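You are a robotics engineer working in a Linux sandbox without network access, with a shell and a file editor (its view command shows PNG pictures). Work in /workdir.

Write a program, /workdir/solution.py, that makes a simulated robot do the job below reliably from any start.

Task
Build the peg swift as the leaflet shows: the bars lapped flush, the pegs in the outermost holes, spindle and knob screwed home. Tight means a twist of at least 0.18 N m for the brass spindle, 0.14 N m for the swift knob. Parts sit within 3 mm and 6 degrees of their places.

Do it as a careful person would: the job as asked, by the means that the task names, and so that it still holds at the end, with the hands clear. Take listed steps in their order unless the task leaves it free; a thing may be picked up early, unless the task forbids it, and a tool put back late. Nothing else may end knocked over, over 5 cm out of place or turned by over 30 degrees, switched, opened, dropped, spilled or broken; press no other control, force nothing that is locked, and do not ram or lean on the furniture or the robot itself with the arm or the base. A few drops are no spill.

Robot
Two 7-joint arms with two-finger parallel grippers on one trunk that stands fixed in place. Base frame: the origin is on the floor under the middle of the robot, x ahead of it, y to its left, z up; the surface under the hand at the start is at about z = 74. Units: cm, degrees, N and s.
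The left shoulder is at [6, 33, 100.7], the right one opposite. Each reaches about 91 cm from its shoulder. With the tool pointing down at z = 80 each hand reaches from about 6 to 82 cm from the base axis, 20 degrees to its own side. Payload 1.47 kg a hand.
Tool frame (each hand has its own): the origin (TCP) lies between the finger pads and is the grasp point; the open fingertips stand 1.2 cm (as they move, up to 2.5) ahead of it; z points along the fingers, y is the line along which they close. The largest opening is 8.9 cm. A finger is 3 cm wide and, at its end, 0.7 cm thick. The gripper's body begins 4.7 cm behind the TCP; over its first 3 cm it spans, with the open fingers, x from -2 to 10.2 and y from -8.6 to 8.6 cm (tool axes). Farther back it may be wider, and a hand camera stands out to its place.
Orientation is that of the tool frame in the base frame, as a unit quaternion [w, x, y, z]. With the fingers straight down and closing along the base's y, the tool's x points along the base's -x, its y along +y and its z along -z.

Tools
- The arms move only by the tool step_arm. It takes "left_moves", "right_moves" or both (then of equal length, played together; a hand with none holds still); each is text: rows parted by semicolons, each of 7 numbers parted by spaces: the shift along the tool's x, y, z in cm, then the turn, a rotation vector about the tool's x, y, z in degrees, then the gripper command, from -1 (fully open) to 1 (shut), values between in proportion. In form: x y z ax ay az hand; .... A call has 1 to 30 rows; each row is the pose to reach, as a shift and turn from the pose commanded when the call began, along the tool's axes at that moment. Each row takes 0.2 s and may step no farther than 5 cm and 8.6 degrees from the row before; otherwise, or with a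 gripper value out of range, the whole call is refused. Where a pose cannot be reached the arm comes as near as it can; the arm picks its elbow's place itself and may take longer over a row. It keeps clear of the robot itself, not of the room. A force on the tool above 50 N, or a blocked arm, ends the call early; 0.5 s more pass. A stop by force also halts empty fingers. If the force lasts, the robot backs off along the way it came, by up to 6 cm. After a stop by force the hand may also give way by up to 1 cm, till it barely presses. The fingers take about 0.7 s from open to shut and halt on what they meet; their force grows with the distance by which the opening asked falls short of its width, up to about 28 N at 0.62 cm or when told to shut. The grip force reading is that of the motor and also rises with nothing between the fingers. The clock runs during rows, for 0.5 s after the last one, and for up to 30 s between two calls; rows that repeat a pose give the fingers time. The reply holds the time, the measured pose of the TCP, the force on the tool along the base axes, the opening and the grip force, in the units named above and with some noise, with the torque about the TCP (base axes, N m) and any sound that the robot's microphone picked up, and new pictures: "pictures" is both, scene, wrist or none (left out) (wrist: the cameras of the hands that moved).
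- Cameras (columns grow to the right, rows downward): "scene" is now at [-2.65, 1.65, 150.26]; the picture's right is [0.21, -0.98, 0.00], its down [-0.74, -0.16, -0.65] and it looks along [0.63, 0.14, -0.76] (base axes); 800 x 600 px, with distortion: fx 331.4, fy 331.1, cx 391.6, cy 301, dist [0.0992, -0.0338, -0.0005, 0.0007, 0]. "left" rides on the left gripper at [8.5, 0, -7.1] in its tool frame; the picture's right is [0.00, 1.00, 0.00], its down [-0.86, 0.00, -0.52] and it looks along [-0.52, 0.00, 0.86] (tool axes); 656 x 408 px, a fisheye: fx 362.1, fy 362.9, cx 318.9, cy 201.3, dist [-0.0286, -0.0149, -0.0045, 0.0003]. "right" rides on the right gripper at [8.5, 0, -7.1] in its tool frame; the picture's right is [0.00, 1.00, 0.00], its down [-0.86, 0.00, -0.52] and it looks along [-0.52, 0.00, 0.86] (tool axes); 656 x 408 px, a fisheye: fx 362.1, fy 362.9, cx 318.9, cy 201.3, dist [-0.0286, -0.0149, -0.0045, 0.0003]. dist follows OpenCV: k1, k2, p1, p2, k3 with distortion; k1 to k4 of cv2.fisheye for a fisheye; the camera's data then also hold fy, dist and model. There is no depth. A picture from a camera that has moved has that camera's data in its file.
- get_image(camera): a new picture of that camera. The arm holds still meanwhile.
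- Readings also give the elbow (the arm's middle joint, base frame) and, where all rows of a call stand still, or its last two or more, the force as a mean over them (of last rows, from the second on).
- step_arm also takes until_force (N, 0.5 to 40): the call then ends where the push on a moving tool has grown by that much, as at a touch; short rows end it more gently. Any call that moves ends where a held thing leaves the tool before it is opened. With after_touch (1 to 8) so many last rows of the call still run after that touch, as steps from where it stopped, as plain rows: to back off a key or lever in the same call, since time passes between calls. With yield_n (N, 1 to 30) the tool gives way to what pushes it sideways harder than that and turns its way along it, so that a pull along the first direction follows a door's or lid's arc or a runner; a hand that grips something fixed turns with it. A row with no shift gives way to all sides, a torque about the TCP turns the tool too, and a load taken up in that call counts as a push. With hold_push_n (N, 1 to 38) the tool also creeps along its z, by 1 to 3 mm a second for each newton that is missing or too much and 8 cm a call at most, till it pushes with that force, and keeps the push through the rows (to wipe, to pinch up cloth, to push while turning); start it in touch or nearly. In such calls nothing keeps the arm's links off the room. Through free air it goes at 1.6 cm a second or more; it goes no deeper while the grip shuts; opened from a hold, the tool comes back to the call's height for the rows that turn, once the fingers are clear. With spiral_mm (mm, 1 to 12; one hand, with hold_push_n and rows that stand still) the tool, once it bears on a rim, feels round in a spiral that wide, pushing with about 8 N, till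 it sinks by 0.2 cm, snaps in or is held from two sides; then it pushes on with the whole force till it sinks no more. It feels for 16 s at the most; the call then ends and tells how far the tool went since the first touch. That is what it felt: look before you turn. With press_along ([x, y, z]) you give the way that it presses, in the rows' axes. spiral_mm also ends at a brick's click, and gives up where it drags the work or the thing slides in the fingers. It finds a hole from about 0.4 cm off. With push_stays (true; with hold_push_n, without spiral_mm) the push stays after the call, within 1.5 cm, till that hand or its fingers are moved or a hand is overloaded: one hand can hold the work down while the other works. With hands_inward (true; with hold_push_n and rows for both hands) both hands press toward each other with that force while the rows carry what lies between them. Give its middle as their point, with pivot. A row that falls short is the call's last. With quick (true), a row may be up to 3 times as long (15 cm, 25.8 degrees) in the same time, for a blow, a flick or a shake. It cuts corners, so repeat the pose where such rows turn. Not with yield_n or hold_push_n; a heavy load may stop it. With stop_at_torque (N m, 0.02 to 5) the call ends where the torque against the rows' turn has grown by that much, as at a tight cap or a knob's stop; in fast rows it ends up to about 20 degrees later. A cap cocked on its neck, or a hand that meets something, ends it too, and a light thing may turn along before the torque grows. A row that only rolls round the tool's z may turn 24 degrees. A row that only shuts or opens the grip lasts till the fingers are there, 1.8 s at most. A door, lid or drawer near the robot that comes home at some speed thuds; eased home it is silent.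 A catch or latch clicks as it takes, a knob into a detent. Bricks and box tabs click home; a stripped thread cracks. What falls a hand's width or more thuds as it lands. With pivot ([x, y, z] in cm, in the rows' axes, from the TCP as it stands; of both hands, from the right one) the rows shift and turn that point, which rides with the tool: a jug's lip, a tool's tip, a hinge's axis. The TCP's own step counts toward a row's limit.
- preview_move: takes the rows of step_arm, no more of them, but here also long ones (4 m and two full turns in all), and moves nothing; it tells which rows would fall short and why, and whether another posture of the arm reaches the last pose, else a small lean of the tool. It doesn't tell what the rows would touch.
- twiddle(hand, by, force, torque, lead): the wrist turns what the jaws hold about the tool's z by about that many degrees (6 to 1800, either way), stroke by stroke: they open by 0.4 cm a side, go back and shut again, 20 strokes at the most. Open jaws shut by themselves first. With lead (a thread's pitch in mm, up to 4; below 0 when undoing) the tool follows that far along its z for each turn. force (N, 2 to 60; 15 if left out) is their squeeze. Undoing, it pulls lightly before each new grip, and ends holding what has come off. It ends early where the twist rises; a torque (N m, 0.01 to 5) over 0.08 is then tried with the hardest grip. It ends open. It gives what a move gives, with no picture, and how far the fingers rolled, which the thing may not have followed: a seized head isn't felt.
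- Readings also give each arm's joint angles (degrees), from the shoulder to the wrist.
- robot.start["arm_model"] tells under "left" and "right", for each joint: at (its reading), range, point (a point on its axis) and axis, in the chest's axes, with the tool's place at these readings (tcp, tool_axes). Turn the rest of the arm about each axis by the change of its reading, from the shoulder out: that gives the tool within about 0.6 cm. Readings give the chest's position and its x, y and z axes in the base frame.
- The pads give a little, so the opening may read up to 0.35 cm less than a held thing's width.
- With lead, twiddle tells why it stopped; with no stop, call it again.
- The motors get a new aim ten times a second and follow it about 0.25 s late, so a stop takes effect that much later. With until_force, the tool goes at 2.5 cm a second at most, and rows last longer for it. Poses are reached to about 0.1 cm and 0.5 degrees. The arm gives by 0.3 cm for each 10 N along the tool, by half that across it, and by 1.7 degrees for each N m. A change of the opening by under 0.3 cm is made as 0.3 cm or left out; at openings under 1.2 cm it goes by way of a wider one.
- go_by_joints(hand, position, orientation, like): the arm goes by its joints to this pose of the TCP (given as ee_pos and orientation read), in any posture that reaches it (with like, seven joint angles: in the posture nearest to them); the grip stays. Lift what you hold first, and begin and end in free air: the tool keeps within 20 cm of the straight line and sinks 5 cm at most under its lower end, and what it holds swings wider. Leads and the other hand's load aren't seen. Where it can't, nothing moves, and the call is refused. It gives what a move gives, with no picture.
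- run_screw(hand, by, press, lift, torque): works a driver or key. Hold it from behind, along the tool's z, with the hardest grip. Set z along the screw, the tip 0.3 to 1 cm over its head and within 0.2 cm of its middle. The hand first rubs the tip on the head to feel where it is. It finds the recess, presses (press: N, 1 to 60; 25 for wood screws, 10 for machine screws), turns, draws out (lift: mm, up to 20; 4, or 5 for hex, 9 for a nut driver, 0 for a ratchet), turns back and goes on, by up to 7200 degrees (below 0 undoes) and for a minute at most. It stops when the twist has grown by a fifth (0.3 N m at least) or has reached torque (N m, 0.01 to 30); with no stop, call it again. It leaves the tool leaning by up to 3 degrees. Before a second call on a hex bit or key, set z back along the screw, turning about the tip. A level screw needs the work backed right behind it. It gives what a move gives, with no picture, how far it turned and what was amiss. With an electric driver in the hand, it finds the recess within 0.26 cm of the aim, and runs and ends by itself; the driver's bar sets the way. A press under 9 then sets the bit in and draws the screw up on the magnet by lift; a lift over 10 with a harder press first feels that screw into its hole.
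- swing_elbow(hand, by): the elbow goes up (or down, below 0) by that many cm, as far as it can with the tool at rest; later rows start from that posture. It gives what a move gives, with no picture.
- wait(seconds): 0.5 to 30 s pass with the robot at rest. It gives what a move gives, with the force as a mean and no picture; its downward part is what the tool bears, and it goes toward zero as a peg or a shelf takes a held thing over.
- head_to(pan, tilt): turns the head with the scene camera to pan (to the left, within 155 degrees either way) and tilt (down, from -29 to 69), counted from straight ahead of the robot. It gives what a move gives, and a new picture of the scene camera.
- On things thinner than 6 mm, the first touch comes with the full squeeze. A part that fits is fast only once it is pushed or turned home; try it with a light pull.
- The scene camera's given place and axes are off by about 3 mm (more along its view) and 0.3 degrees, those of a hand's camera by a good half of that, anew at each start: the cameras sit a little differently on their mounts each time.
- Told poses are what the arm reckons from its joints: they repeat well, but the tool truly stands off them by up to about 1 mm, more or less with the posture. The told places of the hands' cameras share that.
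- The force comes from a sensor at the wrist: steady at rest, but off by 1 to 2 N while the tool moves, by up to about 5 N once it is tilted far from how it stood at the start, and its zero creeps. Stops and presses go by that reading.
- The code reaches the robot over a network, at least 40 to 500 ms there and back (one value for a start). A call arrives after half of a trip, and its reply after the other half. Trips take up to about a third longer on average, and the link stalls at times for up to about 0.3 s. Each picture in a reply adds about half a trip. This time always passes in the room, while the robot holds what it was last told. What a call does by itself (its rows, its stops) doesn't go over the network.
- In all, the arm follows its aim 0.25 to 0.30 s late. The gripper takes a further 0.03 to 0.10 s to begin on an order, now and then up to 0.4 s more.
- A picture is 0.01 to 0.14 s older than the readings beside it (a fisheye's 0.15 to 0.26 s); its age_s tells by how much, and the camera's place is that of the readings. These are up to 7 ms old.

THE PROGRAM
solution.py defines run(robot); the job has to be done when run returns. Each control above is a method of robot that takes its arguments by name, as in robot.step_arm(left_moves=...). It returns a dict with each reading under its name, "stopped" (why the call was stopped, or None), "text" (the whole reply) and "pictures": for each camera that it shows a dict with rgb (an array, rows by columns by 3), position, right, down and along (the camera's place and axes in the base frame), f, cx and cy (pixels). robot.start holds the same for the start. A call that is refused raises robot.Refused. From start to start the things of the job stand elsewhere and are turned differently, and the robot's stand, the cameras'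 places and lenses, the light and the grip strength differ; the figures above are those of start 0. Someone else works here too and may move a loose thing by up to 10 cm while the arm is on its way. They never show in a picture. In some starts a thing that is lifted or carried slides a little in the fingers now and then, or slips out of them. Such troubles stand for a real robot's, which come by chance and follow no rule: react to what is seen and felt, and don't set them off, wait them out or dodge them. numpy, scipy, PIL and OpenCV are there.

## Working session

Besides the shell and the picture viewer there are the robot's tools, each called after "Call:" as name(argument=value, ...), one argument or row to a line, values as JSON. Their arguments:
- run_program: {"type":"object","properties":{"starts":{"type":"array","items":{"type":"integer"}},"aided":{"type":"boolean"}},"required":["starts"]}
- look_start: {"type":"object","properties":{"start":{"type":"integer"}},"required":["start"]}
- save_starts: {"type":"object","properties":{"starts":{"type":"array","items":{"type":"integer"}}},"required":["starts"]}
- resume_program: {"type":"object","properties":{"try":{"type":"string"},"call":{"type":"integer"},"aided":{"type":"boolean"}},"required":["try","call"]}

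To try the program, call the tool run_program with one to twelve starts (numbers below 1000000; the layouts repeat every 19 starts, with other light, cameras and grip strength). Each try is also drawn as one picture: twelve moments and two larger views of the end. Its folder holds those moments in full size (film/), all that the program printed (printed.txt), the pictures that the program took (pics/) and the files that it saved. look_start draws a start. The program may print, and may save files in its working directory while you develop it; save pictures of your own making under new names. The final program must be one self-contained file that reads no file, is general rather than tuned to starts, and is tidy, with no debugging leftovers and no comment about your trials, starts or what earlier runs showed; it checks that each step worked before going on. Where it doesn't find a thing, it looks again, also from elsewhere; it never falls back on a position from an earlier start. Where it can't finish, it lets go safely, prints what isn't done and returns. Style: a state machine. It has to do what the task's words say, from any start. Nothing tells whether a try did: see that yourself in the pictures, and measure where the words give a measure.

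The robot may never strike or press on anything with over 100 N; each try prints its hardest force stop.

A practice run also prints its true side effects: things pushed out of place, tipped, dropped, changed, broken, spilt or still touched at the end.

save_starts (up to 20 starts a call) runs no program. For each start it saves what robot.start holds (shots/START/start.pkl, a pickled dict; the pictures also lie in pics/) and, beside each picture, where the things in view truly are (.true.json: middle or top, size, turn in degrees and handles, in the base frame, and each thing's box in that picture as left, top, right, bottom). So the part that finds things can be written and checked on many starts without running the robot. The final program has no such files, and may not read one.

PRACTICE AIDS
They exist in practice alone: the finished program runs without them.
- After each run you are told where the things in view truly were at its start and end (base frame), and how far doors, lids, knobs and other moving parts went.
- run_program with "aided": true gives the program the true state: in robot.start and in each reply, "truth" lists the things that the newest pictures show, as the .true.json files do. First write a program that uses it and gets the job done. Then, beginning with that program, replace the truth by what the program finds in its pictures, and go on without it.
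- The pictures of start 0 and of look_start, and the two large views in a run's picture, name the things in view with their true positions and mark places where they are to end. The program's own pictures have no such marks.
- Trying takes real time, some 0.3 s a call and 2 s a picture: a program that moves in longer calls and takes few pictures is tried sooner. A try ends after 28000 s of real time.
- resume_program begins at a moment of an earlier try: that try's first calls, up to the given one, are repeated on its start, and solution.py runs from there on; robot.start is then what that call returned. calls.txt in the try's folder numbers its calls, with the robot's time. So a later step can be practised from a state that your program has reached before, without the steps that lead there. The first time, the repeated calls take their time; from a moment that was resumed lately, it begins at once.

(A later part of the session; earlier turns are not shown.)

```bash
cd /workdir; cat dev/src/00_head.py dev/src/35_survey.py dev/src/40_hand.py
```

```text
"""Builds the peg swift.

A state machine works through the leaflet's steps. Before each step the scene camera surveys the table; the
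hand cameras then fit the parts' outlines to a fraction of a millimetre. Every step is checked by touch and by
sight, and a step that fails is tried again from a new survey. Units: cm, degrees, N, N m.
"""

import collections
import copy
import dataclasses
import enum
import functools
import itertools
import math
import typing

import cv2
import numpy as np
from scipy import optimize, spatial
from scipy.spatial.transform import Rotation


# ---------------------------------------------------------------- surveying the table

class TopView:
    """A picture laid flat on a level plane, as tints against the colour of the table top."""

    CELL = 0.25
    CORNER = np.array([28.0, -90.0])
    GRID = np.moveaxis(np.indices((360, 760)), 0, -1) * CELL + CORNER
    MIDDLE = (np.abs(GRID - (65, 5)) < (18, 55)).all(-1)

    def __init__(self, picture, z):
        self.picture, self.z = picture, z
        pixels = picture.project(np.dstack([self.GRID, np.full(self.GRID.shape[:2], z)]))
        self.open = picture.shows(pixels).astype(np.float32)
        tints = self.tints_at(pixels)
        self.table_tint = np.median(tints[(self.open > 0) & self.MIDDLE], 0)
        tints -= self.table_tint
        self.bare = self.open * (np.abs(tints) < (0.55, 0.08, 0.1)).all(-1)
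        shading = cv2.blur(tints * self.bare[..., None], (81, 81)) / (cv2.blur(self.bare, (81, 81))[..., None] + 1e-3)
        self.tints = tints - shading

    def tints_at(self, pixels):
        red, green, blue = np.moveaxis(np.log(self.picture.sample(pixels) + 8), -1, 0)
        return np.stack([(red + green + blue) / 3, red - green, green - blue], -1)

    @staticmethod
    def likeness(tints, tint, spread):
        return np.exp(-0.5 * (((tints - tint) / spread) ** 4).sum(-1)).astype(np.float32)

    def like(self, tint, spread=(0.35, 0.12, 0.17)):
        """How much each cell looks like a tint, from 0 to 1; a closed cell might."""
        return np.where(self.open > 0, self.likeness(self.tints, tint, spread), np.float32(0.2))

    def on_level(self, place, z):
        """Where the line of sight through a place of this view meets another level."""
        eye = self.picture.camera.at
        return eye + (at_height(place, self.z) - eye) * (z - eye[2]) / (self.z - eye[2])

    def cover(self, points):
        """Closes the cells that a convex solid hides or takes up."""
        eye = self.picture.camera.at
        points = points[points[:, 2] < eye[2] - 3]
        flat = eye + (points - eye) * (self.z - eye[2]) / (points[:, 2:] - eye[2])
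        hull = cv2.convexHull(((flat[:, :2] - self.CORNER) / self.CELL).round().astype(np.int32)[:, ::-1].copy())
        cv2.fillConvexPoly(self.open, hull, 0)
        cv2.polylines(self.open, [hull], True, 0, 3)

    def table_top(self):
        """The places of all bare table top that hangs together with the middle of the view."""
        solid = cv2.morphologyEx(self.bare.astype(np.uint8), cv2.MORPH_OPEN, np.ones((9, 9), np.uint8))
        patches = cv2.connectedComponents(solid)[1]
        return self.GRID[np.isin(patches, patches[self.MIDDLE & (solid > 0)])]

    def match(self, likeness, inside, size, yaws, allowed):
        """The score, place and yaw at which a footprint best covers alike cells with unlike cells round it.

        inside(x, y) is the depth within the footprint, below zero outside; allowed marks where it may lie.
        """
        rows, columns = (np.flatnonzero(allowed.any(axis)) for axis in (1, 0))
        half = round(size / self.CELL)
        window = tuple(slice(max(cells[0] - half, 0), cells[-1] + half + 1) for cells in (rows, columns))
        offsets = (np.moveaxis(np.indices((2 * half + 1,) * 2), 0, -1) - half) * self.CELL
        best = (-1.0, None, None)
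        for yaw in yaws:
            depth = inside(*np.moveaxis(offsets @ turn(UP, yaw)[:2, :2], -1, 0))
            core, ring = np.clip(depth / self.CELL + 0.5, 0, 1), (depth < -0.5) & (depth > -1.7)
            kernel = (core / core.sum() - 0.6 * ring / ring.sum()).astype(np.float32)
            scores = cv2.filter2D(likeness[window], -1, kernel, borderType=cv2.BORDER_CONSTANT) * allowed[window]
            cell = np.unravel_index(scores.argmax(), scores.shape)
            if scores[cell] > best[0]:
                best = (float(scores[cell]), self.GRID[window][cell], float(yaw))
        return best

    def near(self, point, distance):
        return np.linalg.norm(self.GRID - point[:2], axis=-1) < distance

    def notch_score(self, bar, pose):
        """How plainly the steps of an upward notch show across a bar's top."""
        xs = np.arange(-9, 9.01, 0.2)
        points = pose.to_parent(lattice(xs, np.linspace(-0.4, 0.4, 7) * bar.width, (bar.top,)))
        light = self.tints_at(self.picture.project(points))[:, 0].reshape(len(xs), -1)
        steps = np.abs(light[4:] - light[:-4])[:, (0, 1, -2, -1)].mean(1)
        return steps[np.abs(xs[2:-2]) < 3.2].mean() - np.median(steps)

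    def pin_score(self, pose):
        """How plainly the end of the steel pin shows if the spindle lies at this pose."""
        pin = pose.to_parent(lattice((0,), (-1, 0, 1), np.arange(3.9, 5.3, 0.25)))
        left, middle, right = self.tints_at(self.picture.project(pin)).sum(1).reshape(3, -1)
        return (middle - np.maximum(left, right)).clip(0, 0.4).mean()

    def peg_score(self, seat):
        """How much the picture looks like a peg standing on a seat, from 0 to 1."""
        shafts = seat + lattice((-0.5, 0, 0.5), np.linspace(-0.7, 0.7, 5), np.linspace(4, 8.5, 10)).reshape(-1, 10, 3)
        tints = self.tints_at(self.picture.project(shafts)) - self.table_tint
        return self.likeness(tints, Peg.tint, (0.45, 0.12, 0.12)).mean(1).max()


def oblong(length, width):
    return lambda x, y: np.minimum(length / 2 - np.abs(x), width / 2 - np.abs(y))


def crossed(length, width):
    return lambda x, y: np.maximum(oblong(length, width)(x, y), oblong(length, width)(y, x))


def disc(radius):
    return lambda x, y: radius - np.hypot(x, y)


class Bench:
    """What is known about the table and the things on it."""

    LEAST_SCORE = 0.3

    def __init__(self, table_z):
        self.table_z = table_z
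        self.table_edges = None
        self.planned_site = None
        self.rack_yaw = None
        self.lower_foot = Thing("lower foot", LOWER_FOOT, 1.0, 0.0, 0.0)
        self.upper_foot = Thing("upper foot", UPPER_FOOT, 2.5, 0.0, 0.0)
        self.spindle = Thing("spindle", Spindle(), 5.75, 4.0, 3.65)
        self.washer = Thing("washer", Washer(), 9.6, 5.17, 5.17)
        self.lower_arm = Thing("lower arm", LOWER_ARM, 9.6, 6.2, 6.2)
        self.upper_arm = Thing("upper arm", UPPER_ARM, 9.6, 6.2, 6.2)
        self.knob = Thing("knob", Knob(), 9.7, 8.9, 8.27)
        self.pegs = [Thing(f"{nth} peg", Peg(), 9.9, 7.98, 7.98) for nth in ("first", "second", "third", "fourth")]
        self.rack = Thing("peg block", Rack())
        self.leaflet = Thing("leaflet", Leaflet())
        self.feet, self.arms = [self.lower_foot, self.upper_foot], [self.lower_arm, self.upper_arm]
        self.parts = [*self.feet, self.spindle, self.washer, *self.arms, self.knob]
        self.things = [*self.parts, *self.pegs, self.rack, self.leaflet]

    @property
    def site(self):
        """The pose of the swift's lower foot, planned or real."""
        return self.lower_foot.pose if self.lower_foot.built else self.planned_site

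    def known(self, *left_out):
        return [thing for thing in self.things if thing.pose is not None and thing not in left_out]

    def missing(self):
        return [thing for thing in self.things if thing.pose is None]

    def obstacles(self, *left_out):
        return np.concatenate([thing.points for thing in self.known(*left_out)])

    def depth_on_table(self, points):
        """How far points lie inside the table's edge."""
        return -(points[..., :2] @ self.table_edges[:, :2].T + self.table_edges[:, 2]).max(-1)

    def resting(self, shape, place, yaw):
        return Pose.level(at_height(place, self.table_z), yaw) @ shape.resting

    def shift_all(self, shift):
        for thing in self.known():
            thing.pose = thing.pose.shifted(shift)

    def move_swift(self, motion):
        for thing in self.things:
            if thing.built:
                thing.pose = motion @ thing.pose

    def turn_rotor(self, degrees):
        for thing in self.arms + self.pegs:
            if thing.built:
                thing.pose = thing.pose.turned(degrees, self.site.at)

    def free_holes(self):
        """The bearings of the outermost holes that have no peg yet."""
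        taken = [bearing(peg.pose.at - self.site.at) for peg in self.pegs if peg.built]
        return [end for end in self.lower_arm.pose.yaw + np.arange(0, 360, 90)
                if all(abs(wrap(end - other)) > 45 for other in taken)]

    def hole(self, end):
        return at_height(self.site.at + PEG_RADIUS * heading(end), self.lower_arm.pose.at[2] + LOWER_ARM.top)

    def survey(self, picture):
        """Finds all loose things anew in a picture of the whole table."""
        view = TopView(picture, self.table_z + 1.0)
        if self.table_edges is None:
            self.table_edges = spatial.ConvexHull(view.table_top()).equations
        for thing in self.known():
            if not thing.built:
                thing.last_pose, thing.pose = thing.pose, None
        if self.lower_foot.built:
            self.follow_swift(view)
        self.find_missing(view)

    def follow_swift(self, view):
        """Notices if the begun swift has been pushed elsewhere."""
        old = self.site
        footprint = (crossed if self.upper_foot.built else oblong)(28.4, 4.6)
        score, place, yaw = view.match(view.like(FOOT_TINT), footprint, 17, old.yaw + np.arange(-42, 43, 2),
                                       view.near(old.at, 14))
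        if score > self.LEAST_SCORE and (flat_distance(old.at[:2], place) > 2 or abs(yaw - old.yaw) > 6):
            self.move_swift(Pose.level(at_height(place, old.at[2]), yaw) @ old.inverse())

    def find_missing(self, view):
        """Looks for the things whose place is not known, the large ones first."""
        for thing in self.known():
            view.cover(thing.points)
        on_table = self.depth_on_table(view.GRID) > 1.0
        for things, finder in (([self.leaflet], self.find_leaflet), ([self.rack], self.find_rack),
                               (self.pegs, self.find_pegs), (self.arms, self.find_bars), (self.feet, self.find_bars),
                               ([self.washer], self.find_disc), ([self.spindle], self.find_spindle),
                               ([self.knob], self.find_disc)):
            missing = [thing for thing in things if thing.pose is None]
            if missing:
                finder(view, missing, on_table)
            for thing in missing:
                if thing.pose is not None:
                    view.cover(thing.points)

    def find_leaflet(self, view, things, allowed):
        paper = view.like(Leaflet.tint, (0.3, 0.08, 0.1))
        score, place, yaw = view.match(paper, lambda x, y: np.where(x < 2, np.minimum(x + 1, 21 - np.abs(y)), -9), 24,
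                                       np.arange(-45, 46, 1.5), allowed)
        if score > 0.5:
            things[0].pose = self.resting(things[0].shape, place, yaw)

    def find_rack(self, view, _things, allowed):
        wood = np.maximum(view.like(Rack.tint, (0.4, 0.14, 0.14)), 0.5 * view.like(Peg.tint, (0.3, 0.1, 0.1)))
        score, place, yaw = view.match(wood, oblong(17.6, 12.6), 13, np.arange(0, 180, 2), allowed)
        if score > self.LEAST_SCORE:
            poses = [self.resting(self.rack.shape, place, yaw + flip) for flip in (0, 180)]
            if self.rack_yaw is None:
                self.rack_yaw = max(poses, key=lambda pose: sum(map(view.peg_score, pose.to_parent(Rack.seats)))).yaw
            self.rack.pose = min(poses, key=lambda pose: abs(wrap(pose.yaw - self.rack_yaw)))

    def find_pegs(self, view, pegs, allowed):
        for peg in sorted(pegs, key=lambda peg: peg.astray):
            if peg.astray:
                score, place, yaw = view.match(view.like(Peg.tint, (0.45, 0.14, 0.14)), oblong(10.4, 2), 8, range(0, 180, 6), allowed)
                peg.pose = self.resting(peg.shape, place, yaw) if score > self.LEAST_SCORE else None
            elif self.rack.pose:
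                peg.pose = Pose(self.rack.pose.to_parent(Rack.seats[self.pegs.index(peg)]))
            if peg.pose:
                view.cover(peg.points)

    def find_bars(self, view, bars, allowed):
        shape, found = bars[0].shape, []
        footprint, size = oblong(shape.length + 0.3, shape.width + 0.6), shape.length / 2 + 3
        for _ in bars:
            wood = view.like(shape.tint)
            score, place, yaw = view.match(wood, footprint, size, np.arange(0, 180, 3), allowed)
            if score > self.LEAST_SCORE:
                _, place, yaw = view.match(wood, footprint, size, yaw + np.arange(-2, 2.1, 0.5), view.near(place, 2))
                found.append(self.resting(shape, place, yaw))
                view.cover(found[-1].to_parent(shape.skin))
        if len(found) == len(bars):
            for bar, pose in zip(bars, sorted(found, key=lambda pose: -view.notch_score(shape, pose))):
                bar.pose = pose

    def find_disc(self, view, things, allowed):
        shape = things[0].shape
        score, place, _ = view.match(view.like(shape.tint, (0.45, 0.1, 0.12)), disc(shape.width / 2), 4, (0,), allowed)
        if score > self.LEAST_SCORE:
            things[0].pose = self.resting(shape, view.on_level(place, self.table_z + shape.box[1, 2] / 2), 0)

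    def find_spindle(self, view, things, allowed):
        shape = things[0].shape
        score, place, _ = view.match(view.like(shape.tint, (0.9, 0.16, 0.4)), disc(1.6), 4, (0,), allowed)
        if score > self.LEAST_SCORE:
            place = view.on_level(place, self.table_z + shape.resting.at[2])
            last = things[0].last_pose
            if last and not things[0].astray and flat_distance(last.at, place) < 1.2:
                things[0].pose = last
            else:
                things[0].pose = max((self.resting(shape, place, yaw) for yaw in range(0, 360, 4)), key=view.pin_score)


# ---------------------------------------------------------------- moving a hand

class Setback(Exception):
    """A step did not go as planned; the state machine looks again and retries."""


class Rig:
    """The robot with its latest readings."""

    def __init__(self, robot):
        self.robot = robot
        self.readings = dict(robot.start)

    def call(self, control, **arguments):
        try:
            reply = getattr(self.robot, control)(**arguments)
        except self.robot.Refused as refusal:
            raise Setback(f"the robot refused {control}: {refusal}") from refusal
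        self.readings.update(reply)
        return reply


class Hand:
    """One arm with its gripper and its camera."""

    PARKED = np.array([-47.0, -35.0, 0.0, 143.0, 0.0, 72.0, -98.0])
    WIDEST = 8.9

    def __init__(self, rig, name):
        self.rig, self.name = rig, name
        start = rig.robot.start
        self.chain = Chain(start["arm_model"][name], Pose(np.array(start["chest position"]), np.array(start["chest axes"]).T))
        self.mount = None
        self.asked_opening = self.WIDEST

    def reading(self, what):
        return np.array(self.rig.readings[f"{self.name}_{what}"], float)

    @property
    def pose(self):
        return Pose(self.reading("ee_pos"), Rotation.from_quat(np.roll(self.reading("orientation"), -1)).as_matrix())

    @property
    def joints(self):
        return self.reading("joint angles")

    @property
    def opening(self):
        return float(self.reading("grip_width"))

    def steady(self, what):
        """The upward part of a force or a torque, as a mean over some readings at rest."""
        return np.mean([self.rig.call("wait", seconds=0.5)[f"{self.name}_{what}"][2] for _ in range(3)])

    def rows(self, poses, start):
        grip = 1 - 2 * self.asked_opening / self.WIDEST
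        rows = [(*start.to_local(pose.at), *rotvec(start.axes.T @ pose.axes), grip) for pose in poses]
        return {f"{self.name}_moves": ";".join(" ".join(f"{value:.4f}" for value in row) for row in rows)}

    def play(self, poses, **options):
        """Runs through poses, one a row. Returns why the robot stopped early, or None."""
        for first in range(0, len(poses), 30):
            start = poses[first - 1] if first else self.pose
            stopped = self.rig.call("step_arm", **self.rows(poses[first:first + 30], start), **options)["stopped"]
            if stopped:
                return stopped
        return None

    def follow(self, poses, **options):
        stopped = self.play(between(self.pose, poses[0]) + poses[1:], **options)
        if stopped or np.linalg.norm(self.pose.at - poses[-1].at) > 1.5:
            raise Setback(f"the {self.name} hand did not get through: {stopped or 'out of reach'}")

    def move(self, pose, step=3.0, **options):
        self.follow(between(self.pose, pose, step), **options)

    def servo(self, pose, point=np.zeros(3), tolerance=0.05):
        """Moves to a pose and corrects till a point of the tool frame stands where it should."""
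        self.follow(between(self.pose, pose, 2.0, 5.0) + [pose])
        for _ in range(4):
            miss = pose.to_parent(point) - self.pose.to_parent(point)
            if np.linalg.norm(miss) < tolerance:
                break
            self.play([self.pose.shifted(0.7 * miss)] * 2)

    def feel(self, shift, step=0.1, force=3.0):
        """Moves by a shift till the tool meets something. A stop counts only if a second try gets no farther."""
        goal, zero = self.pose.shifted(shift), self.reading("contact_force")
        for attempt in range(5):
            before = self.pose.at
            stopped = self.play(between(self.pose, goal, step), until_force=force)
            if not stopped or (attempt and np.linalg.norm(self.pose.at - before) < 0.15):
                break
        return bool(stopped) or (zero - self.reading("contact_force")) @ unit(shift) > force

    def wiggle(self, radius):
        """Rubs round in a spiral under a light downward push, so that a load which rests on a rim slips in."""
        start, radii = self.pose, radius * np.r_[np.linspace(0.3, 1, 14), np.ones(11), 0.6, 0.3, 0, 0]
        self.play([start.shifted(size * heading(30 * row)) for row, size in enumerate(radii)],
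                  hold_push_n=3, press_along=(-UP @ start.axes).tolist())

    def open_to(self, opening):
        self.asked_opening = opening
        self.play([self.pose])

    def holds(self, width):
        return self.asked_opening == 0 and -0.45 < self.opening - width < 0.45

    def roll(self, degrees, step, still=0, **options):
        """Turns about the tool's axis; above zero drives a screw in."""
        start, count = self.pose, math.ceil(abs(degrees) / step)
        poses = [start @ Pose.level(np.zeros(3), degrees * (row + 1) / count) for row in range(count)]
        return self.play(poses + poses[-1:] * still, **options)

    def room_to_roll(self, sense):
        return self.chain.limits[6, 1] - 20 - sense * self.chain.roll_sign * self.joints[6]

    def swing_to(self, joints):
        """Goes by the joints, through free air."""
        if np.abs(joints - self.joints).max() > 4:
            pose = self.chain.forward(joints)[0]
            stopped = self.rig.call("go_by_joints", hand=self.name, position=pose.at.tolist(), like=joints.tolist(),
                                    orientation=np.roll(Rotation.from_matrix(pose.axes).as_quat(), 1).tolist())["stopped"]
            if stopped:
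                raise Setback(f"the {self.name} hand did not get through: {stopped}")

    def rise(self, z):
        if self.pose.at[2] < z - 1:
            self.play(between(self.pose, self.pose.shifted(2.5 * UP)))
            self.move(self.chain.raised(self.pose, z))

    def look(self):
        """A picture from the hand at rest, with its own fingers masked out."""
        reply = self.rig.call("step_arm", **self.rows([self.pose], self.pose), pictures="wrist")
        picture = Picture(reply["pictures"][self.name])
        if self.mount is not None:
            picture.remount(self.mount)
        return picture.without([self.pose.to_parent(corners(box)) for box in finger_boxes(self.opening)])
```

```bash
cd /workdir; cat dev/src/30_parts.py
```

```text
# ---------------------------------------------------------------- the shapes of the things

STEEP_AND_SLANTING = (0, -15, -30, -45)


def slab(low, high):
    return lattice(spaced(low[0], high[0], 0.9), spaced(low[1], high[1], 0.9), (low[2], high[2]))


def lathe(profile):
    rings = [(r0 + share * (r1 - r0), z0 + share * (z1 - z0)) for (r0, z0), (r1, z1) in itertools.pairwise(profile)
             for share in np.linspace(0, 1, 2 + int(z1 - z0))]
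    return np.concatenate([round_edge(z * UP, radius, ANY_CHANGE, 10)[:, 0] for radius, z in rings])


def pinch(point, axes, width):
    """The tool pose with these axes at which the pads meet a point while the fingertips just clear the floor."""
    pad = lattice(np.linspace(-1.5, 1.5, 7), (0,), fingertip(width) - np.linspace(0, 3, 13)) @ axes.T
    z = 0.3 - pad[:, 2].min() + abs(axes[2, 1]) * (width / 2 + 1.2)
    touching = np.exp(-((pad[:, 2] + z - point[2]) / 0.6) ** 2)
    return Pose(at_height(point - touching @ pad / touching.sum(), z), axes)


class Grasp(typing.NamedTuple):
    """The tool's pose in a thing's frame before the fingers shut, and the thing's in the tool's frame after."""

    tool: Pose
    held: Pose
    cost: float

    @classmethod
    def of(cls, pose, tool, cost, settled=None):
        return cls(pose.inverse() @ tool, tool.inverse() @ (settled or pose), cost)


class Shape:
    """A shape's z axis points up as it stands in the finished swift.

    skin is a cloud of points on its surface; tint its colour against the table top's (differences of logarithms:
    light, red - green, green - blue); width the opening at which it is held; resting its pose on the table;
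    roaming the room it needs to the table's edge; view where the hand holds it, from over its seat, to see both
    (ahead, aside, up); turns how far the survey may mistake its yaw.
    """

    skin: np.ndarray
    tint: tuple
    width: float
    resting = ORIGIN
    roaming = 2.0
    view = (5.0, 0.0, 1.5)
    tilts = (0, -15, -30)
    turns = (0,)

    def box(self):
        return np.array([self.skin.min(0), self.skin.max(0)])

    def lies(self, _yaw):
        """The poses in which it may lie on a floor after a fall, given its likely yaw."""
        return [ORIGIN]

    def grasps(self, _pose, any_way):
        """The grasps that serve to build it in or, with any_way, all that serve to move it."""
        return [Grasp.of(ORIGIN, pinch(self.box.mean(0), tool_axes(yaw, tilt), self.width), -tilt / 15)
                for yaw in range(0, 360, 20) for tilt in (STEEP_AND_SLANTING if any_way else self.tilts)]

    def grasps_across(self, middle, offsets, tilts, rolls):
        """Grasps across a long thing; one taken with a roll turns about its length till it lies flat on the pads."""
        grasps, middle = [], self.resting.to_parent(middle)
        for yaw, offset, tilt, roll in itertools.product((0, 180), offsets, tilts, rolls):
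            rolled = turn(heading(yaw), roll)
            tool = pinch(middle + offset * heading(yaw), rolled @ tool_axes(yaw, tilt), self.width)
            grasps.append(Grasp.of(self.resting, tool, abs(tilt) / 15 + abs(roll) / 5 + abs(offset) / 8,
                                   self.resting.rotated(rolled, middle)))
        return grasps


class Bar(Shape):
    view = (0.0, 5.0, 2.5)
    turns = (-3, -1.5, 0, 1.5, 3)

    def __init__(self, length, width, bottom, top, bore, peg_holes, tint, notch_up):
        self.length, self.width, self.bottom, self.top, self.bore = length, width, bottom, top, bore
        self.peg_holes, self.tint, self.notch_up = peg_holes, tint, notch_up
        self.skin = slab((-length / 2, -width / 2, bottom), (length / 2, width / 2, top))

    def sides(self, eye):
        """The outline without the middle, where bars lap."""
        x, y, parts = self.length / 2, self.width / 2, []
        for side in (1, -1):
            z = self.bottom if side * eye[1] > y else self.top
            parts += [straight_edge((end * (y + 0.6), side * y, z), (end * (x - 0.3), side * y, z), side * LEFT, WOODIER)
                      for end in (1, -1)]
            z = self.bottom if side * eye[0] > x else self.top
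            parts.append(straight_edge((side * x, 0.3 - y, z), (side * x, y - 0.3, z), side * AHEAD, WOODIER, 0.2))
            parts += [round_edge((side * hole, 0, self.top), 0.455, WARMER, 20, hole=True) for hole in self.peg_holes]
        return np.concatenate(parts)

    def outline(self, eye):
        y, z = self.width / 2, (self.bottom + self.top) / 2 if self.notch_up else self.top
        x = y - 0.6 if self.notch_up else y + 0.6
        middle = [straight_edge((-x, side * y, z), (x, side * y, z), side * LEFT, WOODIER) for side in (1, -1) if side * eye[1] < y]
        return np.concatenate([self.sides(eye), *middle, round_edge(z * UP, self.bore, WARMER, 36, hole=True)])

    def lies(self, yaw):
        return [Pose(np.zeros(3), turn(UP, yaw + turned) @ turn(LEFT, pitch))
                for turned in range(-12, 13, 3) for pitch in (-15, -7, 0, 7, 15)]

    def grasps(self, _pose, any_way):
        offsets, rolls = ((4.4, -4.4, 8, -8), (0, 8, -8, 15, -15)) if any_way else ((4.4, 6.0), (0,))
        return self.grasps_across(self.box.mean(0), offsets, self.tilts, rolls)


class Rod(Shape):
    """A round shape that lies on its side; it is held at the height grip on its axis."""

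    grip: float
    slants: tuple
    roaming = 6.0

    def lies(self, _yaw):
        return [ORIGIN] + [self.resting.turned(yaw, np.zeros(3)) for yaw in range(0, 360, 9)]

    def grasps(self, _pose, any_way):
        """To be stood up it is taken with the fingers slanting toward its lower end."""
        if any_way:
            return self.grasps_across(self.grip * UP, (0,), STEEP_AND_SLANTING, (0, 15, -15, 25, -25))
        point = self.resting.to_parent(self.grip * UP)
        return [Grasp.of(self.resting, pinch(point, tool_axes(180 * (tilt > 0), tilt), self.width).shifted(-0.1 * UP), 5 * rank)
                for rank, tilt in enumerate(self.slants)]


class Spindle(Rod):
    """Its origin is the middle of the brass barrel; the stud points down, the pin up."""

    skin = lathe([(0.4, -2.95), (0.4, -1.5), (1.5, -1.49), (1.5, 1.49), (0.5, 1.5), (0.5, 5.2)])
    tint, width = (-0.25, 0.29, 0.86), 3.0
    resting = Pose(1.48 * UP, turn(LEFT, 90))
    grip, slants = 0.4, (26, 31)
    view = (3.0, 3.5, 2.5)
    turns = range(-180, 180, 6)

    def outline(self, eye):
        pin = np.concatenate([flanks(eye, (0.498, 1.8), (0.498, 4.2), ANY_CHANGE), flanks(eye, (0.39, 4.7), (0.39, 5.1), ANY_CHANGE)])
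        unhidden = (pin[:, 0, 2] - 1.5) * math.hypot(eye[0], eye[1]) > 1.6 * (pin[:, 0, 2] - eye[2])
        parts = [pin[unhidden], flanks(eye, (1.45, -1.2), (1.45, 1.2), YELLOWER)]
        for end in (1.49, -1.49):
            if eye[2] / end > 1.5:
                parts += [arc_toward(eye, round_edge(end * UP, 1.4, YELLOWER, 60), -0.85, -0.15),
                          arc_toward(eye, round_edge(end * UP, 1.4, ANY_CHANGE, 60), low=0.3)]
            else:
                parts.append(arc_toward(eye, round_edge(end * UP, 1.43, ANY_CHANGE, 60), low=0.3))
        if eye[2] > 5.5:
            parts += [arc_toward(eye, round_edge(1.49 * UP, 0.498, ANY_CHANGE, 24), low=0.3),
                      arc_toward(eye, round_edge(5.12 * UP, 0.315, ANY_CHANGE, 24), high=-0.6)]
        return np.concatenate(parts)


class Washer(Shape):
    skin = lathe([(1.85, 0.0), (1.85, 1.0)])
    tint, width = (0.7, 0.11, 0.12), 3.7
    tilts = (0, -15)

    def outline(self, _eye):
        return np.concatenate([round_edge(UP, 1.84, ANY_CHANGE, 60), round_edge(UP, 0.535, BRIGHTER, 24, hole=True)])


class Knob(Shape):
    profile = [(1.54, 0.0), (1.58, 1.32), (1.29, 1.87), (0.7, 2.1)]
    skin = lathe(profile)
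    tint, width = (-0.9, 0.1, 0.07), 3.1
    tilts = (0,)

    def outline(self, eye):
        return silhouette(eye, self.profile, DARKER)


class Peg(Rod):
    """Its origin is the shoulder above the tenon."""

    pieces = [[(0.42, -1.45), (0.42, -0.01)], [(0.83, 0.0), (0.68, 1.5)], [(0.68, 1.51), (0.68, 6.9)],
              [(0.68, 6.91), (1.03, 8.42), (0.6, 8.92)]]
    skin = lathe([(0.42, -1.45), (0.42, -0.01), (0.83, 0.0), (0.68, 7.2), (1.03, 8.42), (0.6, 8.92)])
    tint, width = (-0.35, 0.48, 0.28), 2.06
    resting = Pose(np.array([-3.7, 0.0, 0.83]), turn(LEFT, 88.6))
    grip, slants = 8.42, (26, -60, -45)
    view = (0.0, 4.0, 2.0)

    def outline(self, eye):
        parts = [unhidden(eye, np.concatenate([silhouette(eye, piece, REDDER) for piece in self.pieces]), sum(self.pieces, []))]
        return np.concatenate(parts + [round_edge(8.92 * UP, 0.6, ANY_CHANGE, 30)] * bool(eye[2] > 12))

    def grasps(self, pose, any_way):
        if pose.axes[2, 2] < 0.8:
            return super().grasps(pose, any_way)
        return [Grasp.of(ORIGIN, Pose(self.grip * UP, tool_axes(yaw, tilt)), -tilt / 15)
                for yaw in range(0, 360, 20) for tilt in self.tilts]


class Rack(Shape):
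    skin = slab((-8.5, -6.0, 0.0), (8.5, 6.0, 2.3))
    tint = (-0.65, 0.42, 0.36)
    seats = lattice((-0.5, 5.5), (-3.5, 3.5), (2.3,))


class Leaflet(Shape):
    """Its origin is the middle of the lower edge; it leans back along x."""

    skin = np.array([(0.6 * z, y, z) for z in spaced(0, 26.2, 1.5) for y in spaced(-21, 21, 1.5)])
    tint = (0.54, 0.13, 0.13)


FOOT_TINT, ARM_TINT = (-0.16, 0.40, 0.54), (0.32, 0.30, 0.50)
PEG_RADIUS, ROTOR_RADIUS = 19.0, 21.2
LOWER_FOOT = Bar(28.0, 4.0, 0.2, 2.15, 0.395, (), FOOT_TINT, notch_up=True)
UPPER_FOOT = Bar(28.0, 4.0, 0.2, 2.15, 0.43, (), FOOT_TINT, notch_up=False)
LOWER_ARM = Bar(42.0, 3.6, 0.03, 1.78, 0.535, (11.0, 15.0, PEG_RADIUS), ARM_TINT, notch_up=True)
UPPER_ARM = Bar(42.0, 3.6, 0.03, 1.78, 0.535, (11.0, 15.0, PEG_RADIUS), ARM_TINT, notch_up=False)


@dataclasses.dataclass(eq=False)
class Thing:
    """A thing on the table.

    The heights are those of its origin over the table: entry where it is still clear of the swift, rest where it
    comes to a stop when lowered in, seat where it ends. A thing is astray if it may lie in any way, as after a fall.
    """

    name: str
    shape: Shape
    entry: float = 0.0
    rest: float = 0.0
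    seat: float = 0.0
    pose: Pose = None
    last_pose: Pose = None
    built: bool = False
    astray: bool = False

    @property
    def points(self):
        return self.pose.to_parent(self.shape.skin)
```

```bash
cd /workdir; cat dev/src/10_geom.py dev/src/20_picture.py dev/src/25_fit.py; ls runs/032_start10 runs/032_start10/film
```

```text
# ---------------------------------------------------------------- geometry

AHEAD, LEFT, UP = np.eye(3)
TOOL_DOWN = np.diag([-1.0, 1.0, -1.0])


def turn(axis, degrees):
    """Rotation matrix about a unit axis."""
    x, y, z = axis
    cross = np.array([[0, -z, y], [z, 0, -x], [-y, x, 0]])
    angle = math.radians(degrees)
    return np.eye(3) + math.sin(angle) * cross + (1 - math.cos(angle)) * cross @ cross


def rotvec(matrix):
    return Rotation.from_matrix(matrix).as_rotvec(degrees=True)


def from_rotvec(vector):
    return Rotation.from_rotvec(vector, degrees=True).as_matrix()


def tool_axes(yaw, tilt=0.0):
    """Axes of a tool whose camera looks toward the heading yaw; a tilt swings the fingers that way."""
    return turn(UP, yaw) @ turn(LEFT, -tilt) @ TOOL_DOWN


def heading(degrees):
    return np.array([math.cos(math.radians(degrees)), math.sin(math.radians(degrees)), 0.0])


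def bearing(vector):
    return math.degrees(math.atan2(vector[1], vector[0]))


def wrap(angle, period=360.0):
    return (angle + period / 2) % period - period / 2


def unit(vector):
    return vector / np.linalg.norm(vector, axis=-1, keepdims=True)


def at_height(point, z):
    return np.array([point[0], point[1], z], float)


def flat_distance(a, b):
    return np.linalg.norm((np.asarray(a) - b)[..., :2], axis=-1)


def lattice(xs, ys, zs):
    """All combinations of the given coordinates."""
    return np.stack(np.meshgrid(xs, ys, zs, indexing="ij"), -1).reshape(-1, 3).astype(float)


def spaced(low, high, spacing):
    return np.linspace(low, high, math.ceil((high - low) / spacing) + 1)


class Pose(typing.NamedTuple):
    """An origin and three axes (the columns) in some parent frame."""

    at: np.ndarray
    axes: np.ndarray = np.eye(3)

    @classmethod
    def level(cls, at, yaw):
        return cls(np.array(at, float), turn(UP, yaw))

    @property
    def yaw(self):
        return bearing(self.axes[:, 1]) - 90

    def __matmul__(self, other):
        return Pose(self.to_parent(other.at), self.axes @ other.axes)

    def inverse(self):
        return Pose(-self.at @ self.axes, self.axes.T)

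    def to_parent(self, points):
        return points @ self.axes.T + self.at

    def to_local(self, points):
        return (points - self.at) @ self.axes

    def shifted(self, shift):
        return Pose(self.at + shift, self.axes)

    def rotated(self, rotation, centre):
        return Pose(centre + rotation @ (self.at - centre), rotation @ self.axes)

    def turned(self, degrees, centre=None):
        """Turned about the vertical through the centre, by default its own origin."""
        return self.rotated(turn(UP, degrees), self.at if centre is None else centre)


ORIGIN = Pose(np.zeros(3))


def between(start, end, step=3.0, swing=7.0, winding=0):
    """Poses from start (left out) to end, at most step cm and swing degrees apart.

    winding adds whole turns about the vertical.
    """
    yaw = wrap(end.yaw - start.yaw) + 360 * winding
    lean = rotvec(turn(UP, -yaw) @ end.axes @ start.axes.T)
    count = math.ceil(max(np.linalg.norm(end.at - start.at) / step, np.linalg.norm(lean + yaw * UP) / swing, 1))
    return [Pose(start.at + share * (end.at - start.at), turn(UP, share * yaw) @ from_rotvec(share * lean) @ start.axes)
            for share in np.arange(1, count + 1) / count]


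def box_distance(points, boxes):
    """The least distance from any of the points to any of the boxes, each given by two opposite corners."""
    if not len(points):
        return math.inf
    gaps = np.maximum(np.maximum(boxes[:, 0] - points[:, None], points[:, None] - boxes[:, 1]), 0)
    return math.sqrt((gaps * gaps).sum(2).min())


def corners(box):
    return lattice(*np.transpose(box))


# ---------------------------------------------------------------- the robot's build

def fingertip(opening):
    """How far the fingertips stand ahead of the TCP; they swing forward as they shut."""
    return math.sqrt(5.5 ** 2 - ((opening - 1.7) / 2) ** 2) - 3.0


def finger_boxes(opening):
    """Boxes round the fingers and their links, in the tool frame."""
    tip, half = fingertip(opening), opening / 2
    return np.array([np.sort([(-1.55, side * half, tip - back), (1.55, side * (half + thick), tip - front)], 0)
                     for thick, front, back in ((0.8, 0, 2.5), (1.5, 2.0, 5), (2.4, 4.0, 7)) for side in (1, -1)])


BODY_BOXES = np.array([[(-2.0, -8.6, -7.7), (10.6, 8.6, -4.7)],
                       [(-4.5, -8.6, -15.0), (11.0, 8.6, -7.7)],
                       [(-6.5, -6.5, -30.0), (6.5, 6.5, -15.0)]])


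class Chain:
    """Kinematics of one arm, from the robot's own arm model."""

    def __init__(self, model, chest):
        self.rest = np.array(model["at"], float)
        self.limits = np.array(model["range"], float)
        self.points = chest.to_parent(np.array(model["point"], float))
        self.axes = unit(np.array(model["axis"], float) @ chest.axes.T)
        self.tool = chest @ Pose(np.array(model["tcp"], float), np.array(model["tool_axes"], float).T)
        self.shoulder, elbow, wrist = self.points[[0, 3, 4]]
        self.span = np.linalg.norm(elbow - self.shoulder) + np.linalg.norm(wrist - elbow)
        self.wrist = self.tool.to_local(wrist)
        self.roll_sign = np.sign(self.axes[6] @ self.tool.axes[:, 2])

    def forward(self, joints):
        """The tool's pose, a point on each joint's axis, and those axes."""
        spin, shift = np.eye(3), np.zeros(3)
        points, axes = np.empty((7, 3)), np.empty((7, 3))
        for i in range(7):
            points[i] = spin @ self.points[i] + shift
            axes[i] = spin @ self.axes[i]
            spin = spin @ turn(self.axes[i], joints[i] - self.rest[i])
            shift = points[i] - spin @ self.points[i]
        return Pose(shift, spin) @ self.tool, points, axes

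    def solve(self, pose, seed):
        """The joints nearest to the seed that reach a pose well inside their limits, or None."""
        joints = np.array(seed, float)
        for _ in range(15):
            tool, points, axes = self.forward(joints)
            twist = pose.axes @ tool.axes.T
            miss = np.r_[pose.at - tool.at, 10 * (twist - twist.T)[(2, 0, 1), (1, 2, 0)]]
            if np.abs(miss).max() < 0.1:
                at_ease = ((joints > self.limits[:, 0] + 8).all() and (joints < self.limits[:, 1] - 8).all()
                           and np.linalg.norm(points[4] - self.shoulder) < self.span - 0.7
                           and points[3, 2] > self.shoulder[2] + 2)
                return joints if at_ease else None
            jacobian = np.vstack([np.cross(axes, tool.at - points).T, 20 * axes.T])
            step = np.degrees(jacobian.T @ np.linalg.solve(jacobian @ jacobian.T + 0.3 * np.eye(6), miss))
            joints += step * min(1.0, 20 / np.abs(step).max())
        return None

    def spare_reach(self, pose):
        """About how much farther the wrist could be from the shoulder than at this pose."""
        x, y, z = pose.to_local(self.shoulder)
        return self.span - math.hypot(math.hypot(x, y) - math.hypot(*self.wrist[:2]), z - self.wrist[2])

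    def raised(self, pose, z):
        """The pose lifted to at least a height, and drawn toward the shoulder as far as the reach demands."""
        pose = Pose(at_height(pose.at, max(z, pose.at[2])), pose.axes)
        return pose.shifted(max(0.0, 2.0 - self.spare_reach(pose)) * heading(bearing(self.shoulder - pose.at)))

    def posture(self, pose):
        """The elbow-up joints for a pose, or None."""
        if self.spare_reach(pose) < 0:
            return None
        outward = bearing(pose.to_parent(self.wrist[2] * UP) - self.shoulder)
        seed = np.array([outward * self.axes[0, 2], 25, 0, 95, 0, 60, 0])
        seed[6] = self.roll_sign * wrap(self.forward(seed)[0].yaw - pose.yaw)
        return self.solve(pose, seed)

    def follow(self, poses, joints):
        """The joints in which the arm ends a run through the poses, or None if it can't follow them."""
        for pose in poses:
            reached = self.solve(pose, joints)
            if reached is None or np.abs(reached - joints).max() > 25:
                return None
            joints = reached
        return joints


# ---------------------------------------------------------------- pictures

class Picture:
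    """One camera picture with its lens and its place."""

    def __init__(self, data):
        self.rgb = cv2.GaussianBlur(np.asarray(data["rgb"], np.float32), (0, 0), 0.6)
        self.fisheye = data.get("model") == "fisheye"
        self.focal = np.array([data["f"], data.get("fy", data["f"])], float)
        self.centre = np.array([data["cx"], data["cy"]], float)
        self.dist = np.array(data.get("dist", np.zeros(5)), float)
        self.told = Pose(np.array(data["position"], float), np.array([data["right"], data["down"], data["along"]]).T)
        self.camera = self.told
        self.clear = np.pad(np.ones(np.subtract(self.rgb.shape[:2], 4), np.float32), 2)
        if self.fisheye:
            rows, columns = np.indices(self.clear.shape)
            self.clear[np.hypot(columns - self.centre[0], rows - self.centre[1]) > 0.97 * self.focal[0]] = 0

    def remount(self, mount):
        """Corrects the told place and axes by a shift and a rotation vector in the camera's own frame."""
        self.camera = self.told @ Pose(mount[:3], from_rotvec(mount[3:]))

    def project(self, points):
        local, k = self.camera.to_local(points), self.dist
        if self.fisheye:
            radius = np.hypot(local[..., 0], local[..., 1]) + 1e-12
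            angle = np.minimum(np.arctan2(radius, local[..., 2]), 1.4)
            a2 = angle ** 2
            scale = angle * (1 + a2 * (k[0] + a2 * (k[1] + a2 * (k[2] + a2 * k[3])))) / radius
            return local[..., :2] * scale[..., None] * self.focal + self.centre
        depth = np.maximum(local[..., 2], 1.0)
        a, b = local[..., 0] / depth, local[..., 1] / depth
        r2 = np.minimum(a * a + b * b, 2.6)
        scale = 1 + r2 * (k[0] + r2 * (k[1] + r2 * k[4]))
        u = a * scale + 2 * k[2] * a * b + k[3] * (r2 + 2 * a * a)
        v = b * scale + k[2] * (r2 + 2 * b * b) + 2 * k[3] * a * b
        return np.stack([u, v], -1) * self.focal + self.centre

    def sample(self, pixels, image=None):
        """Bilinear colours at an array of pixels of any shape."""
        image = self.rgb if image is None else image
        flat = np.asarray(pixels, np.float32).reshape(-1, 2)
        padded = np.zeros((len(flat) // 1024 + 1, 1024, 2), np.float32)
        padded.reshape(-1, 2)[:len(flat)] = flat
        values = cv2.remap(image, padded, None, cv2.INTER_LINEAR, borderMode=cv2.BORDER_REPLICATE)
        return values.reshape(padded.size // 2, -1)[:len(flat)].reshape(pixels.shape[:-1] + image.shape[2:])

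    def shows(self, pixels):
        return self.sample(pixels, self.clear) > 0.99

    def without(self, solids):
        """The picture with solids masked out; each is given by points on its surface, in order along it."""
        masked = copy.copy(self)
        masked.clear = self.clear.copy()
        for points in solids:
            for first in range(0, len(points), 30):
                hull = cv2.convexHull(self.project(points[first:first + 44]).round().astype(np.int32))
                cv2.fillConvexPoly(masked.clear, hull, 0)
                cv2.polylines(masked.clear, [hull], True, 0, 7)
        return masked


# ---------------------------------------------------------------- fitting outlines to pictures
# An outline is an array of edge samples. Each has four rows: its point, the edge's direction, the direction
# out of the part, and the colour weights under which the part is brighter than what adjoins it.

WOODIER = (0.7, 0.0, -0.7)
BRIGHTER = (0.6, 0.4, 0.0)
WARMER = (0.9, 0.0, -0.4)
DARKER = (0.0, -0.4, -0.6)
YELLOWER = (0.2, 0.55, -0.85)
REDDER = (0.7, -0.6, -0.4)
ANY_CHANGE = (0.0, 0.0, 0.0)


def edge_samples(points, directions, outward, contrast):
    return np.stack(np.broadcast_arrays(points, directions, outward, contrast), 1).astype(float)


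def straight_edge(start, end, outward, contrast, spacing=0.3):
    start, end = np.array(start, float), np.array(end, float)
    count = max(2, round(np.linalg.norm(end - start) / spacing))
    points = start + (np.arange(count)[:, None] + 0.5) / count * (end - start)
    return edge_samples(points, unit(end - start), outward, contrast)


def round_edge(centre, radius, contrast, count, hole=False):
    angles = np.linspace(0, 2 * np.pi, count, endpoint=False)
    radial = np.stack([np.cos(angles), np.sin(angles), 0 * angles], 1)
    return edge_samples(centre + radius * radial, np.cross(UP, radial), -radial if hole else radial, contrast)


def arc_toward(eye, rim, low=-1.0, high=1.0):
    """The part of a rim round z where the cosine of the angle to the eye's bearing lies between low and high."""
    cosine = rim[:, 2] @ heading(bearing(eye))
    return rim[(cosine >= low) & (cosine <= high)]


def flanks(eye, lower, upper, contrast):
    """The two silhouette lines of a cone round z between two (radius, height) pairs."""
    (r0, z0), (r1, z1) = lower, upper
    cosine = (r0 + (r1 - r0) / (z1 - z0) * (eye[2] - z0)) / max(math.hypot(eye[0], eye[1]), 1e-6)
    if abs(cosine) >= 1:
        return np.zeros((0, 4, 3))
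    radials = [heading(bearing(eye) + side * math.degrees(math.acos(cosine))) for side in (1, -1)]
    return np.concatenate([straight_edge(r0 * r + z0 * UP, r1 * r + z1 * UP, r, contrast, 0.2) for r in radials])


def silhouette(eye, profile, contrast):
    """The outline of a convex solid turned round z from (radius, height) pairs."""
    pairs = list(itertools.pairwise(profile))
    parts = [flanks(eye, lower, upper, contrast) for lower, upper in pairs if upper[1] - lower[1] > 0.4]
    slopes = [None] + [(r1 - r0) / (z1 - z0) for (r0, z0), (r1, z1) in pairs] + [None]
    for (radius, z), below, above in zip(profile, slopes, slopes[1:]):
        rim = round_edge(z * UP, radius, contrast, max(16, round(30 * radius)))
        facing = [((eye - rim[:, 0]) * (cap * UP if slope is None else rim[:, 2] - slope * UP)).sum(1) > 0
                  for slope, cap in ((below, -1), (above, 1))]
        rim[:, 2] = unit(rim[:, 0] - (profile[0][1] + profile[-1][1]) / 2 * UP)
        parts.append(rim[facing[0] != facing[1]])
    return np.concatenate(parts)


def unhidden(eye, samples, profile):
    """The samples whose lines of sight just miss a solid turned round z."""
    rays = samples[:, 0] + np.linspace(-10, 10, 101)[:, None, None] * unit(samples[:, 0] - eye)
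    radii, heights = np.transpose(profile)
    depth = np.interp(rays[..., 2], heights, radii, 0, 0) - np.hypot(rays[..., 0], rays[..., 1])
    return samples[depth.max(0) < 0.03]


def placed(outline, pose, eye):
    """The samples that outline(eye) gives for a part at the pose, in the pose's parent frame."""
    samples = outline(pose.to_local(eye))
    samples[:, :3] = samples[:, :3] @ pose.axes.T
    samples[:, 0] += pose.at
    return samples


def edge_strength(change, contrast):
    return np.where(contrast.any(-1), (change * contrast).sum(-1), 0.5 * np.linalg.norm(change, axis=-1))


def search(pictures, outline, poses, shifts, gap, most=130):
    """Of the poses, each under all shifts, the one whose outline shows best; it is probed gap cm to both sides."""
    def scores_in(picture, pose):
        samples = placed(outline, pose, picture.camera.at)
        samples = samples[::1 + len(samples) // most]
        across = unit(np.cross(samples[:, 1], samples[:, 0] - picture.camera.at))
        across *= gap * np.sign((across * samples[:, 2]).sum(1, keepdims=True))
        inside, outside = (picture.project(samples[:, 0] + side * across + shifts[:, None]) for side in (-1, 1))
        strength = edge_strength(picture.sample(inside) - picture.sample(outside), samples[:, 3])
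        return (np.tanh(strength / 25) * picture.shows((inside + outside) / 2)).mean(1)

    best, found = -math.inf, None
    for pose in poses:
        scores = sum(scores_in(picture, pose) for picture in pictures)
        if scores.max() > best:
            best, found = scores.max(), pose.shifted(shifts[scores.argmax()])
    return found


def find_edges(picture, samples, reach):
    """Looks up to reach pixels to both sides of each sample for its edge.

    Returns the number of samples in view and, for those with a plain edge, their points, the pixels found and
    the normals in the picture.
    """
    pixels = picture.project(samples[:, 0])
    along = unit(picture.project(samples[:, 0] + 0.01 * samples[:, 1]) - pixels + 1e-9)
    normal = along[:, ::-1] * (1, -1)
    outward = picture.project(samples[:, 0] + 0.01 * samples[:, 2]) - pixels
    normal *= np.where((normal * outward).sum(1) < 0, -1, 1)[:, None]
    seen = picture.shows(pixels + 2 * normal) & picture.shows(pixels - 2 * normal)
    samples, pixels, along, normal = samples[seen], pixels[seen], along[seen], normal[seen]
    if not len(samples):
        return 0, samples[:, 0], pixels, normal
    offsets = np.arange(-reach - 1.5, reach + 1.6, 0.5)
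    comb = pixels[:, None] + offsets[:, None] * normal[:, None]
    colours = sum(picture.sample(comb + shift * along[:, None]) for shift in (-1, 0, 1)) / 3
    drop = edge_strength(colours[:, :-4] - colours[:, 4:], samples[:, None, 3]) * picture.shows(comb[:, 2:-2])
    offsets, rows = offsets[2:-2], np.arange(len(drop))
    best = 1 + np.argmax((drop * (1 - 0.3 * (offsets / reach) ** 2))[:, 1:-1], 1)
    before, peak, after = drop[rows, best - 1], drop[rows, best], drop[rows, best + 1]
    offset = offsets[best] + np.clip(0.25 * (after - before) / np.maximum(2 * peak - before - after, 1e-6), -0.5, 0.5)
    plain = (peak > max(3.0, 0.25 * np.median(peak))) & (np.abs(offset) < reach + 0.4)
    return len(samples), samples[plain, 0], (pixels + offset[:, None] * normal)[plain], normal[plain]


def fit(pictures, outline, posed, spread, reaches=(8, 4, 2, 2)):
    """Adjusts parameters, from zero and by about their spread, till a part's outline lies on the pictures' edges.

    posed(parameters) gives the part's pose. Returns the parameters and the share of the samples in view that
    lie on an edge.
    """
    spread = np.array(spread, float)
    parameters, share = np.zeros(len(spread)), 0.0
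    for reach in reaches:
        start = posed(parameters)
        edges = [find_edges(picture, placed(outline, start, picture.camera.at), reach) for picture in pictures]
        if sum(len(found[1]) for found in edges) < 10:
            return parameters, 0.0

        def misses(values):
            motion = posed(values) @ start.inverse()
            return np.concatenate([((picture.project(motion.to_parent(points)) - pixels) * normals).sum(1)
                                   for picture, (_, points, pixels, normals) in zip(pictures, edges)])

        def costs(values):
            miss, scale = misses(values), 0.25 * reach
            return np.r_[np.sign(miss) * scale * np.sqrt(np.log1p((miss / scale) ** 2)), 0.5 * values / spread]

        parameters = optimize.least_squares(costs, parameters, x_scale=spread, max_nfev=15, ftol=1e-4).x
        share = (np.abs(misses(parameters)) < 1.0).sum() / sum(found[0] for found in edges)
    return parameters, share
runs/032_start10:
calls.txt
dev.pkl
film
film.png
log.pkl
pics
printed.txt
solution.py

runs/032_start10/film:
00_0s.png
01_41s.png
02_117s.png
03_177s.png
04_345s.png
05_511s.png
06_663s.png
07_826s.png
08_1090s.png
09_1344s.png
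10_1641s.png
11_1671s.png
```

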